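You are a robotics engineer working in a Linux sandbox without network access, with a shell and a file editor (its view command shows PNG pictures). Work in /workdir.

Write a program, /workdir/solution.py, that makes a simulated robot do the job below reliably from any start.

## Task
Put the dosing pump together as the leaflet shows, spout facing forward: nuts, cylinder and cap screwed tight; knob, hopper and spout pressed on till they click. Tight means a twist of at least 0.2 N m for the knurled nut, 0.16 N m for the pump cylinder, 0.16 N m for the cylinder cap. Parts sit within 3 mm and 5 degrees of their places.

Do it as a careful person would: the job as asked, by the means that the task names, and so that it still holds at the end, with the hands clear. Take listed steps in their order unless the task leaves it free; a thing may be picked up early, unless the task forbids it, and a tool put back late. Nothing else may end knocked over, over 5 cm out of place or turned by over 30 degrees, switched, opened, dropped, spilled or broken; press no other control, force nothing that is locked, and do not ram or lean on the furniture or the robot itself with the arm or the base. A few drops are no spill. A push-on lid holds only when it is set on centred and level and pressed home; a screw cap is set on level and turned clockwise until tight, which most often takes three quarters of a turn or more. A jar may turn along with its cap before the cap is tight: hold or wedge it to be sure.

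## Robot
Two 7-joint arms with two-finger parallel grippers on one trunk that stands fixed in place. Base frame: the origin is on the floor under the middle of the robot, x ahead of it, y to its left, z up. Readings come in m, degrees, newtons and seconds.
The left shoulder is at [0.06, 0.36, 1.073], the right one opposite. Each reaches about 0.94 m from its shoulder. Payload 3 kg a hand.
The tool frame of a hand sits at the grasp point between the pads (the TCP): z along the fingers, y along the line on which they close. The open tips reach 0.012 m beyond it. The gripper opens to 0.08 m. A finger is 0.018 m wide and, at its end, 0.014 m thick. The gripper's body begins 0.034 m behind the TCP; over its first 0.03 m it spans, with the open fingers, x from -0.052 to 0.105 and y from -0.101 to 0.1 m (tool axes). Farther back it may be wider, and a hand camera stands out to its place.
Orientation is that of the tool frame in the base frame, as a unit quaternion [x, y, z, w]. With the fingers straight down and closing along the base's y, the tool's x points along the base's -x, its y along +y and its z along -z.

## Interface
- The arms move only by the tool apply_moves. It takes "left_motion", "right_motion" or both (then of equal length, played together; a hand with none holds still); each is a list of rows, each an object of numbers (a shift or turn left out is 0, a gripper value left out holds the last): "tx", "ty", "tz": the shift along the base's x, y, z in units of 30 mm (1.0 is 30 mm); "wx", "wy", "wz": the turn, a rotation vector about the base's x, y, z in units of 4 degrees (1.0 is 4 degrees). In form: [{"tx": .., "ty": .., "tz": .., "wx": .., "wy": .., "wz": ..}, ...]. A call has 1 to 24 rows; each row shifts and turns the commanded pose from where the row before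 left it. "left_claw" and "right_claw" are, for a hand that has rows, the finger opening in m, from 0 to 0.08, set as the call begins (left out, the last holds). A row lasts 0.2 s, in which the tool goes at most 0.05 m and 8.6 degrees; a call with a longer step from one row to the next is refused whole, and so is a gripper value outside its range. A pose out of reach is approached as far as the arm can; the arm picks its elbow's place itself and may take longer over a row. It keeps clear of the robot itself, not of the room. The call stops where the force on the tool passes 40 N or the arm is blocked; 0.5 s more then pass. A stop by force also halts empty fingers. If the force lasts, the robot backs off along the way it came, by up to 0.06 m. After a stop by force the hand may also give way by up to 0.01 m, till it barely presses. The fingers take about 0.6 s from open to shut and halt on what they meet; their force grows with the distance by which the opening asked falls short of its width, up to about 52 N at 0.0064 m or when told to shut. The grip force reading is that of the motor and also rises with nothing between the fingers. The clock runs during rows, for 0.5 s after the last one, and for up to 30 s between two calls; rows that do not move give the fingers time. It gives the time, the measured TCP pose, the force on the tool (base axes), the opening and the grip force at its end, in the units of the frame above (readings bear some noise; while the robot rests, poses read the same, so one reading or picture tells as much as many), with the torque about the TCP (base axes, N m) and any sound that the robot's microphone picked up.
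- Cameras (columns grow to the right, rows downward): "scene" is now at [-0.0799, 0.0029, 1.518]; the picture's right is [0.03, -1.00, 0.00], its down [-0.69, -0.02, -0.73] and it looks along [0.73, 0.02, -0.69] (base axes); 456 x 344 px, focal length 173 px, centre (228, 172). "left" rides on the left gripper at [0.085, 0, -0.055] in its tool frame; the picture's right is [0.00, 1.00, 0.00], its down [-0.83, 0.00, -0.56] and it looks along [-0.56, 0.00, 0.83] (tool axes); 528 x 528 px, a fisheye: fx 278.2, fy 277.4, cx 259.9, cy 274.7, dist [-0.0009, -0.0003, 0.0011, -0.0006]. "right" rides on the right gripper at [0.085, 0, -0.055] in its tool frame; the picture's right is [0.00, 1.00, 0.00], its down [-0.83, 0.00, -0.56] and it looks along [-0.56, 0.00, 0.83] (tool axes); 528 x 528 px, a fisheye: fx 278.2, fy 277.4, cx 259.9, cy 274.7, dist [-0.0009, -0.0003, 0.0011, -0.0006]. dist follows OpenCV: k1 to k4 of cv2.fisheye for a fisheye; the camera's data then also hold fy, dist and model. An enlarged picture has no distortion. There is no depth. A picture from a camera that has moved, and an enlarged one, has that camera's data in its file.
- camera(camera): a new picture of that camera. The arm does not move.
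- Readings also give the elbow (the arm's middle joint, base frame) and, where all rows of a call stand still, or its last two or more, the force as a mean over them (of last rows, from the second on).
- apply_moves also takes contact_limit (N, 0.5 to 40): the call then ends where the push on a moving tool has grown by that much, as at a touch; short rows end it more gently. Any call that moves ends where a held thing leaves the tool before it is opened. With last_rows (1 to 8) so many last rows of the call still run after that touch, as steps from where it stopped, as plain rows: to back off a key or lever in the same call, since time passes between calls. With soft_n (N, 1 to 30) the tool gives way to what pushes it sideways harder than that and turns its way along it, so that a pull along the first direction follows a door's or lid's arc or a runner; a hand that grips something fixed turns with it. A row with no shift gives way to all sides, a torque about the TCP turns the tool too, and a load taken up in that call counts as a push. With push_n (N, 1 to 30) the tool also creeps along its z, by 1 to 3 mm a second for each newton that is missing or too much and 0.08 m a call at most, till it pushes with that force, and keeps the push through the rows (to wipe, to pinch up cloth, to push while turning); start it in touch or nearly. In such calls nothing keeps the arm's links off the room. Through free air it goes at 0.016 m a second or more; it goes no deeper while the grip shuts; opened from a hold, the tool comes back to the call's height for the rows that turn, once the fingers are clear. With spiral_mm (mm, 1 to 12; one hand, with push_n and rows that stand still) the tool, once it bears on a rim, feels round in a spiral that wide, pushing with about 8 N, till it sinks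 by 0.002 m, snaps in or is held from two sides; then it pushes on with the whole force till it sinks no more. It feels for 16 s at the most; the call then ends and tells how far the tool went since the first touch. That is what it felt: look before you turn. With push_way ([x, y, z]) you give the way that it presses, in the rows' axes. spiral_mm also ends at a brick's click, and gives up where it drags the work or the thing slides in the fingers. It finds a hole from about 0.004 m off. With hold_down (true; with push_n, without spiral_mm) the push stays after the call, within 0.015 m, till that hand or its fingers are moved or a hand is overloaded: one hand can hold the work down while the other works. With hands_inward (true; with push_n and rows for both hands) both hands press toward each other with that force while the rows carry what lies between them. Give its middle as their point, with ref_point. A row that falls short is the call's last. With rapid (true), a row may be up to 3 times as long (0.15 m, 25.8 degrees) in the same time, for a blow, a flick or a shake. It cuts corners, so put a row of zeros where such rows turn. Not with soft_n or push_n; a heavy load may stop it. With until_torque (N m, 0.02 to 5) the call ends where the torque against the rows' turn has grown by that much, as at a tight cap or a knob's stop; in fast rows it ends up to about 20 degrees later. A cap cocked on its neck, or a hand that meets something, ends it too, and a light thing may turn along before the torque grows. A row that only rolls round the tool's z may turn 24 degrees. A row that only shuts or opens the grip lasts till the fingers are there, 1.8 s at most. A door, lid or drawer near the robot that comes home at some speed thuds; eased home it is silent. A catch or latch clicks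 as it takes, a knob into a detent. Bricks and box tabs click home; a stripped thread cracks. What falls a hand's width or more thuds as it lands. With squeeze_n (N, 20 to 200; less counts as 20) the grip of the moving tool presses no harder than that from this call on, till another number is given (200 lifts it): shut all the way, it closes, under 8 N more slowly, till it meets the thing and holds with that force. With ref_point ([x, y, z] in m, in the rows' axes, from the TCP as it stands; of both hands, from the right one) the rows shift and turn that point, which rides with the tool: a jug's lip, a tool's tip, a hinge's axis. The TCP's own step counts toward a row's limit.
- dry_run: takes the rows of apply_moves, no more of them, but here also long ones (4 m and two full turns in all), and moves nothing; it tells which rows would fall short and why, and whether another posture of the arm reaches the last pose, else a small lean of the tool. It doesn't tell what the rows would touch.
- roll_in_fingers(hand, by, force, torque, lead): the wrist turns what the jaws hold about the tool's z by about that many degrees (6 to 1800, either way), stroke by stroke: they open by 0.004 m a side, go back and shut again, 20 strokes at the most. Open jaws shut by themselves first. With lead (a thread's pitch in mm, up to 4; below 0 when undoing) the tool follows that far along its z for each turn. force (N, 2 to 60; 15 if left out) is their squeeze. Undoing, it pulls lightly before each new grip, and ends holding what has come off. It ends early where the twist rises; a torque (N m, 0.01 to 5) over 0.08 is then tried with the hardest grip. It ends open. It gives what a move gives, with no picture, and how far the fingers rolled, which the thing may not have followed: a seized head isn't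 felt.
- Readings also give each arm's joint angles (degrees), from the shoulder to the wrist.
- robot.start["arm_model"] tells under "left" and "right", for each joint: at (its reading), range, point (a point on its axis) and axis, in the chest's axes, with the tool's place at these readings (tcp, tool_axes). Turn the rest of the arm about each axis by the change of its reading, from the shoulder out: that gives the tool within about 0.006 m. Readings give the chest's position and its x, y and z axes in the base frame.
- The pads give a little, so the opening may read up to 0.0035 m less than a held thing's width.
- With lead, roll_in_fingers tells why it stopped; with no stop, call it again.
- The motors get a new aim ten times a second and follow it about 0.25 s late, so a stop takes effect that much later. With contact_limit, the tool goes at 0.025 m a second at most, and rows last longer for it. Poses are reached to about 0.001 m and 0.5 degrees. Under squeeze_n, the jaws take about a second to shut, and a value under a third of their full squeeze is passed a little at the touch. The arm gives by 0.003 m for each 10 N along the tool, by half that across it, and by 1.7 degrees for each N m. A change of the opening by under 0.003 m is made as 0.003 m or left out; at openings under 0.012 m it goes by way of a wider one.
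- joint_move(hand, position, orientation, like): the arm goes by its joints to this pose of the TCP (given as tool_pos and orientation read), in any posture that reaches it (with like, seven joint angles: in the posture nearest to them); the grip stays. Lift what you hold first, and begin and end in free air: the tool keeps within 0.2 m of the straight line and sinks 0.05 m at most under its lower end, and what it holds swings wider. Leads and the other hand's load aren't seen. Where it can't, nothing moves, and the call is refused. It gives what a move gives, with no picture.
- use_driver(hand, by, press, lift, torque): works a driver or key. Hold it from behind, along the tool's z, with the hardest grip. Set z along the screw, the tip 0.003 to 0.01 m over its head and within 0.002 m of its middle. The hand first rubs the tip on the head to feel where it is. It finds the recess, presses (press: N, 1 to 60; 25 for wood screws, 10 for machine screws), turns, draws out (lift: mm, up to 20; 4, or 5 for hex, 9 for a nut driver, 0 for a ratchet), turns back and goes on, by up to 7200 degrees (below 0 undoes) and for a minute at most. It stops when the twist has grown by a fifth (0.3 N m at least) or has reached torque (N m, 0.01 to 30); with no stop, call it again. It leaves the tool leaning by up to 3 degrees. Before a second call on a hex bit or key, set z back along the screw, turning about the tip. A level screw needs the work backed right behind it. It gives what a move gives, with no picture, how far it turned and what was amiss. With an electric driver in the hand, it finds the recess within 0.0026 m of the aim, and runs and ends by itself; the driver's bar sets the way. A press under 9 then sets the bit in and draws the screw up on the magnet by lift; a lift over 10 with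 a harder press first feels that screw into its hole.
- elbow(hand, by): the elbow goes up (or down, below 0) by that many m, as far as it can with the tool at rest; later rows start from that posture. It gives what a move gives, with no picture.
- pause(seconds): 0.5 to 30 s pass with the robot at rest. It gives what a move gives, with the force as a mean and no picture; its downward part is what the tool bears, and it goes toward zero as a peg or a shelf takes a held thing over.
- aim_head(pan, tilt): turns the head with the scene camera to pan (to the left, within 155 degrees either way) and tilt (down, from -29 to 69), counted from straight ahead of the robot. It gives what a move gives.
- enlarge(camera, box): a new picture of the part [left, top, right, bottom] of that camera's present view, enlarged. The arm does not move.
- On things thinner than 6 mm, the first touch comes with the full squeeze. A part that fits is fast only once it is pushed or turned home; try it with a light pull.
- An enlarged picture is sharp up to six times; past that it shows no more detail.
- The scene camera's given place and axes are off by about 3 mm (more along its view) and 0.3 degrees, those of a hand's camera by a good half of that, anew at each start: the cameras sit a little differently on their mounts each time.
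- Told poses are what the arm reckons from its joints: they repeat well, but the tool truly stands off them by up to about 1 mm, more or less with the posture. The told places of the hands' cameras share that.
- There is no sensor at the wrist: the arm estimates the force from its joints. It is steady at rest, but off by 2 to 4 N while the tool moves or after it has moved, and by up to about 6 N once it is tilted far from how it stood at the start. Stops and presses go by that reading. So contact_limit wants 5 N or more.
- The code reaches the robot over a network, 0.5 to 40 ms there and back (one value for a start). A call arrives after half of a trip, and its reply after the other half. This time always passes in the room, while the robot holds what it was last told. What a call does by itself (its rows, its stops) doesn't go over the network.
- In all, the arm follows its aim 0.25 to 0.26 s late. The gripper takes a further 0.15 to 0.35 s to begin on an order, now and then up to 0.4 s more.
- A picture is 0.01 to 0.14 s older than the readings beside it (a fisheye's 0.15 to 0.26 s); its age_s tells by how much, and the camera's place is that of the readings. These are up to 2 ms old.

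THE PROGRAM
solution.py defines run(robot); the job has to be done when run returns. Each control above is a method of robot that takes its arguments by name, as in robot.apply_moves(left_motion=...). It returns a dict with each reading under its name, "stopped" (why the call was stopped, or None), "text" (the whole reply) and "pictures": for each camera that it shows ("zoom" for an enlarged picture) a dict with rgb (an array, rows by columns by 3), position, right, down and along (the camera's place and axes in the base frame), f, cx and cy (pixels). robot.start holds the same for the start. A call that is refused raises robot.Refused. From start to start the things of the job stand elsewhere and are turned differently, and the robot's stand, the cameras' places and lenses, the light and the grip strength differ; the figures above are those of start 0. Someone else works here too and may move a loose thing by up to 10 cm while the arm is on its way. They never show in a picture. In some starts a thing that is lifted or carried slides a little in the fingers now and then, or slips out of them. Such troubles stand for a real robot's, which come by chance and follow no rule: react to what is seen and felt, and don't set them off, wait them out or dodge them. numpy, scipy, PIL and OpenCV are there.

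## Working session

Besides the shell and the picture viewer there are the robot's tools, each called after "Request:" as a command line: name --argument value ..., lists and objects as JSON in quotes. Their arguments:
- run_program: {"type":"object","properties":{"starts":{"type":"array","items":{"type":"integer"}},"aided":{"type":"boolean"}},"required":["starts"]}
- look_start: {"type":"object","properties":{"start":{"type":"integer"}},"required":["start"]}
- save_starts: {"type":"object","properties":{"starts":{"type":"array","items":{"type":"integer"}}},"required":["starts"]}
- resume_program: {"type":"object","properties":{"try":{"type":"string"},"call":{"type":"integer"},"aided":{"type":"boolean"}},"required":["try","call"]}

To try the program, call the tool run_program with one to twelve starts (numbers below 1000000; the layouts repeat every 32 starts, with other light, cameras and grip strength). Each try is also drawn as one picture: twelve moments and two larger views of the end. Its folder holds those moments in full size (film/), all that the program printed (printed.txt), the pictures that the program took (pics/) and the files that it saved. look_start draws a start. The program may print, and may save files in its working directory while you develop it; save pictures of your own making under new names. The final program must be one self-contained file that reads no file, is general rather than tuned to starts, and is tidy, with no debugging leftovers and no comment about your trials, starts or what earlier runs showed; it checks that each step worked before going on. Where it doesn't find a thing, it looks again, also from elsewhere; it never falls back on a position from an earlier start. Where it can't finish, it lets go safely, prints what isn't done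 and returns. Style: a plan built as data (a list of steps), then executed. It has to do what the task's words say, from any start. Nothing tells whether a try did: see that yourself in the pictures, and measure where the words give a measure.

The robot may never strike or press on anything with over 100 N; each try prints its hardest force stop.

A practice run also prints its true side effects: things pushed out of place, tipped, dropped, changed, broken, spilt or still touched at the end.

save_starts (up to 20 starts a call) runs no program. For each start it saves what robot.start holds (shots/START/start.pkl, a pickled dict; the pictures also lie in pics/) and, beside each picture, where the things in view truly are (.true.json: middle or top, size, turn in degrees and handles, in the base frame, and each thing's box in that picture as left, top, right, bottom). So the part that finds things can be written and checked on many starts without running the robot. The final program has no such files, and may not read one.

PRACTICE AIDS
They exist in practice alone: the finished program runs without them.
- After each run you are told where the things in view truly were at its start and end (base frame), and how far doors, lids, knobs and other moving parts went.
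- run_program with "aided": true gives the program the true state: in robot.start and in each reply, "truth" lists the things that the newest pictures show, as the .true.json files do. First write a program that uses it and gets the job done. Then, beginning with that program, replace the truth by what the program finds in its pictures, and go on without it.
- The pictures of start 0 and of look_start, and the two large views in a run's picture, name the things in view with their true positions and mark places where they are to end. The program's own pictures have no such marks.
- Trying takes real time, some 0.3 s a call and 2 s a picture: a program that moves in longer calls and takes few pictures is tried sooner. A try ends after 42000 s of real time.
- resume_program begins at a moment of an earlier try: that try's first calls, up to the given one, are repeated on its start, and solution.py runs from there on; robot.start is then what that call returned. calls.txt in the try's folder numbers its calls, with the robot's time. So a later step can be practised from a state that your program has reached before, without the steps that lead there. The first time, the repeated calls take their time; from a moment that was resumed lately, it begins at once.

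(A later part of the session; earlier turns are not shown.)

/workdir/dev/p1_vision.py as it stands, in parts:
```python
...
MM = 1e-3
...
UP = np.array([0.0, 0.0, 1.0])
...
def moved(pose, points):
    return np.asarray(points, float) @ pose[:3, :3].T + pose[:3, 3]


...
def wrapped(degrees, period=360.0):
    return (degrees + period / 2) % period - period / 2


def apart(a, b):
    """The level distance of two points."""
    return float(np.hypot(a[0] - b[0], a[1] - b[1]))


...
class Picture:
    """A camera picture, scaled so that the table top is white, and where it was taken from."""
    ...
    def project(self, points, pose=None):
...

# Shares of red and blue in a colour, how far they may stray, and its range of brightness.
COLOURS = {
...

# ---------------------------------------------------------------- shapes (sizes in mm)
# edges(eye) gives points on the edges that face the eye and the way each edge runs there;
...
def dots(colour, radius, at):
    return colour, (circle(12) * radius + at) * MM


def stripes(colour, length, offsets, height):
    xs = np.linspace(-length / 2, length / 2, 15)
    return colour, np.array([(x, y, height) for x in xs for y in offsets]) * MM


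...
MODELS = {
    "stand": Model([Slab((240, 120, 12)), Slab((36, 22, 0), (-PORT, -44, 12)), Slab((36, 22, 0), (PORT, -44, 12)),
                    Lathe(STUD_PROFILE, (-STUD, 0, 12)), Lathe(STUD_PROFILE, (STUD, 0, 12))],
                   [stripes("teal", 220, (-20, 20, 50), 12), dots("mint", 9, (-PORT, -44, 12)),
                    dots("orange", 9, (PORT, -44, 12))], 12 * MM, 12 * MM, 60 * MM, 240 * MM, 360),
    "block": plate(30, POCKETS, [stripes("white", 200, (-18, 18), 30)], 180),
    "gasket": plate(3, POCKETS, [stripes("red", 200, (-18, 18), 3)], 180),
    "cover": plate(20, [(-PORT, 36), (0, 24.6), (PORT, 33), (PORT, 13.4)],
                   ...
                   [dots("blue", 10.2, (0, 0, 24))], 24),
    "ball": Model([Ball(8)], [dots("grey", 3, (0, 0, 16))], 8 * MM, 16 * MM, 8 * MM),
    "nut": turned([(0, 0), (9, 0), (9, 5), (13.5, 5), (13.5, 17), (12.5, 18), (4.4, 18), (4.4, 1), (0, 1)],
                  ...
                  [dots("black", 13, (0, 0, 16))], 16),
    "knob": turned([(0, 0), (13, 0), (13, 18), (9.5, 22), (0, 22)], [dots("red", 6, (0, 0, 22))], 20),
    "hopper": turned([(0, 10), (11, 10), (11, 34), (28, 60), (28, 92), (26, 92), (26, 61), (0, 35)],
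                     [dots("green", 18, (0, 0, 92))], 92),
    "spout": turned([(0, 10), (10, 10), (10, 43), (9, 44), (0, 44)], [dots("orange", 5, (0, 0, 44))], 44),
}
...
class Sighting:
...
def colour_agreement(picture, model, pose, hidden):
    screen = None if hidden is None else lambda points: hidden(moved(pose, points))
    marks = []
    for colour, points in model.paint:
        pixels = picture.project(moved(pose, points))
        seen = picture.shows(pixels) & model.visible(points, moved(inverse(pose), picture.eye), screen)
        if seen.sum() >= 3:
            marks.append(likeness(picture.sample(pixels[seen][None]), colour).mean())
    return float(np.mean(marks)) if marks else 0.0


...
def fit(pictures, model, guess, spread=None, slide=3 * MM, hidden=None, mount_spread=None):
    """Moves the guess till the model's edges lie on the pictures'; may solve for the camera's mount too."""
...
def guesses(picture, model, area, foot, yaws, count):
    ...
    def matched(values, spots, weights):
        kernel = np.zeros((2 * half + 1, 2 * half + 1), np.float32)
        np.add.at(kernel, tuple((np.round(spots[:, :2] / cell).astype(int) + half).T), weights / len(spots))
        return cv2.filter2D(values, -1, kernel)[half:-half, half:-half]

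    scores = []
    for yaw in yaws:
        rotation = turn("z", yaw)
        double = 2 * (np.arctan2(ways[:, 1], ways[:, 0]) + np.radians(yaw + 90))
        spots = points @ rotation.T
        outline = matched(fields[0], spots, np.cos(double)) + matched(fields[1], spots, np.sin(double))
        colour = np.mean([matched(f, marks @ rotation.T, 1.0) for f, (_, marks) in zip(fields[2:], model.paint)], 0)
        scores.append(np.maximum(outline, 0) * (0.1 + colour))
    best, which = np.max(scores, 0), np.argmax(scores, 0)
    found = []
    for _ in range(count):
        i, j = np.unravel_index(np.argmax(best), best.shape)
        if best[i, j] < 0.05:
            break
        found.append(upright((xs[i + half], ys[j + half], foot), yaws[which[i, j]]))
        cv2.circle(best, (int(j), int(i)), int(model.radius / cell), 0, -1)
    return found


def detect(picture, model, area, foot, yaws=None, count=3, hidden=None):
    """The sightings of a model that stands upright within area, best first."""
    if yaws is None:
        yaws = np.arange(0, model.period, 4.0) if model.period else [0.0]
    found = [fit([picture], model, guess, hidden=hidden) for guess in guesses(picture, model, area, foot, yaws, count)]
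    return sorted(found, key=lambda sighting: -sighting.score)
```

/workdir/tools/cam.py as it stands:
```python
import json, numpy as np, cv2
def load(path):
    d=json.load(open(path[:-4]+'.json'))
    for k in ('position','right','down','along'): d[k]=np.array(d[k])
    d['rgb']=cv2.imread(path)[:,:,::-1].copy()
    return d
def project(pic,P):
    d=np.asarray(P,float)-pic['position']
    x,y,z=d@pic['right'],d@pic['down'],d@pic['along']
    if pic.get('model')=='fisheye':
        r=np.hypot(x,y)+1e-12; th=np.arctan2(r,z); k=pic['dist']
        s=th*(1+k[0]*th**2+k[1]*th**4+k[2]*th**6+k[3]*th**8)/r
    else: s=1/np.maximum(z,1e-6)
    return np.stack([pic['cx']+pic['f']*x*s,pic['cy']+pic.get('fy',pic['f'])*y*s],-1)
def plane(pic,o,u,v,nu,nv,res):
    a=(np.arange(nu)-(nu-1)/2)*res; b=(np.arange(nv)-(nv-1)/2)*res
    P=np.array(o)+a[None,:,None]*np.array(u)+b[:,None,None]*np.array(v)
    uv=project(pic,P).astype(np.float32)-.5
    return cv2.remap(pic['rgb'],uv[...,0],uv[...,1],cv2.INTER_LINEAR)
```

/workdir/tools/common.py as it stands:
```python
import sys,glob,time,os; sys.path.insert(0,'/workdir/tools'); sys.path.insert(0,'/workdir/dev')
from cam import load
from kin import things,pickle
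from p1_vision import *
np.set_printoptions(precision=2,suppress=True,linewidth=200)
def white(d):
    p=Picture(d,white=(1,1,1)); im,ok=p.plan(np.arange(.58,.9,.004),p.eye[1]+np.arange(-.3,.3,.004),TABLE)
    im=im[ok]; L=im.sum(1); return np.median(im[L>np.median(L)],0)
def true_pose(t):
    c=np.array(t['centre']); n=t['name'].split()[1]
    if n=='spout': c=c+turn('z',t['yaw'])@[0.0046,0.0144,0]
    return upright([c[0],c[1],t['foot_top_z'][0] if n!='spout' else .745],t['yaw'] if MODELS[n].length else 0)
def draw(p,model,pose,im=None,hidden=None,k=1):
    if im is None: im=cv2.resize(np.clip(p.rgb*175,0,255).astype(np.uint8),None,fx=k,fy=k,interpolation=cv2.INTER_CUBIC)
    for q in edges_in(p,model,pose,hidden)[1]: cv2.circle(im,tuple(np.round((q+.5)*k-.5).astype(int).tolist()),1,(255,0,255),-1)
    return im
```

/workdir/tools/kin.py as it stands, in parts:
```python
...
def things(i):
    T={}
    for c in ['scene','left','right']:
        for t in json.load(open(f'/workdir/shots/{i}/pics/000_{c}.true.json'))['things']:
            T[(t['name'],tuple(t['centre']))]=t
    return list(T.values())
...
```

```bash
cd /workdir; python3 - <<'E'
s=open('dev/p1_vision.py').read()
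a=s.index('# Shares of red'); b=s.index('# ---------------------------------------------------------------- shapes')
s=s[:a]+'''# Hue and its tolerance (degrees), then the ranges of saturation and of value.
COLOURS = {
    "teal": (192, 16, (0.09, 0.7), (0.25, 0.95)),
    "navy": (228, 16, (0.14, 0.4), (0.2, 0.85)),
    "white": (0, 999, (0.0, 0.1), (0.95, 2.0)),
    "grey": (0, 999, (0.0, 0.12), (0.6, 2.0)),
    "table": (0, 999, (0.0, 0.07), (0.75, 1.3)),
    "black": (0, 999, (0.0, 1.0), (0.0, 0.36)),
    "red": (-3, 11, (0.28, 1.0), (0.3, 2.0)),
    "scarlet": (8, 9, (0.45, 1.0), (0.5, 2.0)),
    "orange": (24, 9, (0.22, 1.0), (0.4, 2.0)),
    "brass": (40, 9, (0.15, 1.0), (0.5, 2.0)),
    "green": (137, 18, (0.25, 1.0), (0.08, 1.3)),
    "blue": (218, 12, (0.42, 1.0), (0.3, 2.0)),
}


def likeness(rgb, colour):
    """How well pixels agree with a named colour, from 0 to 1."""
    hue, tolerance, saturations, values = COLOURS[colour]
    hsv = cv2.cvtColor(np.ascontiguousarray(rgb, np.float32), cv2.COLOR_RGB2HSV)
    misfit = (wrapped(hsv[..., 0] - hue) / tolerance) ** 4
    misfit += ((hsv[..., 1] - np.clip(hsv[..., 1], *saturations)) / 0.04) ** 2
    misfit += ((hsv[..., 2] - np.clip(hsv[..., 2], *values)) / 0.1) ** 2
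    return np.exp(-0.5 * misfit).astype(np.float32)


'''+s[b:]
s=s.replace('"mint"','"green"').replace('stripes("red"','stripes("scarlet"')
s=s.replace('[dots("grey", 3, (0, 0, 16))], 8 * MM','[dots("grey", 3, (0, 0, 16)), dots("navy", 11.5, (0, 0, 6))], 8 * MM')
s=s.replace('[dots("red", 6, (0, 0, 22))]','[dots("red", 6, (0, 0, 22)), dots("red", 13.2, (0, 0, 13))]')
s=s.replace('[dots("orange", 5, (0, 0, 44))]','[dots("orange", 5, (0, 0, 44)), dots("orange", 1, (0, 0, 44))]')
s=s.replace("return float(np.mean(marks)) if marks else 0.0","return float(np.mean(marks) + np.min(marks)) / 2 if marks else 0.0")
s=s.replace("        colour = np.mean([matched(f, marks @ rotation.T, 1.0) for f, (_, marks) in zip(fields[2:], model.paint)], 0)\n        scores.append(np.maximum(outline, 0) * (0.1 + colour))",
"        colours = [matched(f, marks @ rotation.T, 1.0) for f, (_, marks) in zip(fields[2:], model.paint)]\n        scores.append(np.maximum(outline, 0) * (0.05 + np.mean(colours, 0) + np.min(colours, 0)) / 2)")
s=s.replace("if best[i, j] < 0.05:","if best[i, j] < 0.03:")
open('dev/p1_vision.py','w').write(s)
E
cat > tools/t_detect.py <<'E'
import sys; sys.path.insert(0,'/workdir/tools')
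from common import *
R={};TT={}
for i in sorted(map(int,os.listdir('/workdir/data/survey'))):
    fs=sorted(glob.glob(f'/workdir/data/survey/{i}/*.png')); D=[load(f) for f in fs]
    L=Picture(D[0],white=white(D[0])); Rr=Picture(D[int(sys.argv[1])],white=white(D[1]))
    T=things(i)
    for n,m in MODELS.items():
        if m.length: continue
        tr=[t for t in T if t['name'].split()[1]==n]
        t0=time.time()
        S=detect(Rr,m,((.57,.95),(-.47,.02)),.745,count=5)
        TT.setdefault(n,[]).append(time.time()-t0)
        good=[];bad=[0]
        for s in S:
            e=min(apart(s.pose[:3,3],true_pose(t)[:3,3]) for t in tr)
            if e<.009: good.append(s)
            else: bad.append(s.score)
        R.setdefault(n,[]).append(('/'.join('%d'%(100*g.score) for g in good[:len(tr)]) or '--')+'(%d)'%(100*max(bad)))
for n in R: print(f'{n:9s} {np.mean(TT[n]):.1f}s',' '.join(R[n]))
E
python3 tools/t_detect.py 1; python3 tools/t_detect.py 2
cat > /tmp/a.py <<'E'
import sys; sys.path.insert(0,'/workdir/tools')
from common import *
i=1
fs=sorted(glob.glob(f'/workdir/data/survey/{i}/*.png')); D=[load(f) for f in fs]
Z=Picture(D[2],white=white(D[1])); tiles=[]
for t in things(i):
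    n=t['name'].split()[1]; m=MODELS[n]
    if m.length or n in('hopper',): continue
    s=fit([Z],m,true_pose(t),slide=.005); im=draw(Z,m,s.pose,k=4)
    c=(Z.project(moved(s.pose,UP*m.face))*4).astype(int)
    tiles.append(cv2.getRectSubPix(im,(220,220),tuple(map(float,c))))
tiles.append(tiles[0]*0)
cv2.imwrite('/tmp/m.png',np.vstack([np.hstack(tiles[:6]),np.hstack(tiles[6:12])])[:,:,::-1])
E
python3 /tmp/a.py
```

```text
seat      0.2s 86/81(20) 81/79(26) 81/79(19) 85/84(19) 88/84(21) 77/72(24) 79/77(32) 73/69(11) 83/80(13) 76/75(18) 85/80(12)
ball      0.2s 62/42(50) 59/44(43) 46/30(42) 51/30(39) 64/47(41) 53/30(42) 52/47(40) 52/34(41) 43/43(38) 51/32(38) 36/34(35)
nut       0.2s 70/67(27) 62/57(29) 56/51(15) 65/60(40) 61/39(34) 51/47(12) 52/47(19) 37/28(39) 58/34(38) 46(46) 50/46(42)
cylinder  0.3s 60(11) 57(38) 52(26) 66(30) 62(22) 59(21) 44(20) 42(11) 55(22) 43(20) 55(14)
piston    0.3s 45(25) 60(38) 62(38) 67(26) 70(27) 65(12) 68(22) 62(13) 66(14) 60(32) 73(33)
cap       0.2s 71(26) 31(33) 76(34) 67(35) 81(40) 23(25) --(24) 56(34) 79(39) 62(39) 73(43)
knob      0.2s 82(11) 50(6) 75(0) 76(8) 96(0) 65(4) 69(0) 83(0) 89(0) 91(0) 88(0)
hopper    0.3s 36(20) 45(20) 59(24) 61(21) 65(25) 50(17) 54(16) 33(14) 57(24) 50(19) 63(26)
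spout     0.3s 93(34) --(72) 79(43) 90(51) 86(48) --(89) 90(44) 88(44) 77(39) 15(37) 84(45)
seat      0.2s 80/71(34) 72/64(22) 81/81(22) 84/73(24) 85/80(22) 84/81(14) 86/84(20) 77/73(11) 84/79(12) 78/73(14) 81/78(17)
ball      0.2s 59/52(39) 57/55(49) 41/41(45) 48/30(45) 69/58(45) 38/34(41) 56/54(39) 53/47(37) 52/46(43) 56/43(39) 59/53(46)
nut       0.2s 74/68(20) 62/56(12) 57/52(16) 73/60(25) 61/60(36) 50/41(26) 49/47(24) 41/35(33) 56/34(34) 44/30(32) 39/18(43)
cylinder  0.2s 66(12) 50(31) 61(26) 58(31) 69(30) 57(24) 67(26) 49(14) 56(23) 58(24) 67(27)
piston    0.2s 74(14) 65(29) 67(15) 67(29) 74(27) 61(14) 65(20) 56(13) 71(15) 59(26) 75(34)
cap       0.2s 72(29) 50(45) 76(29) 70(34) 78(36) 35(24) --(29) 55(31) 69(31) 61(28) 73(33)
knob      0.1s 85(0) 64(12) 81(17) 86(12) 93(0) 75(0) 73(8) 87(2) 87(10) 88(1) 91(0)
hopper    0.2s 42(17) 47(17) 66(19) 70(16) 76(22) 55(16) 64(14) 40(15) 65(19) 57(16) 71(28)
spout     0.2s 90(43) --(65) 80(43) 91(38) 77(42) --(90) 87(27) 85(31) 82(26) 73(38) 82(36)
```

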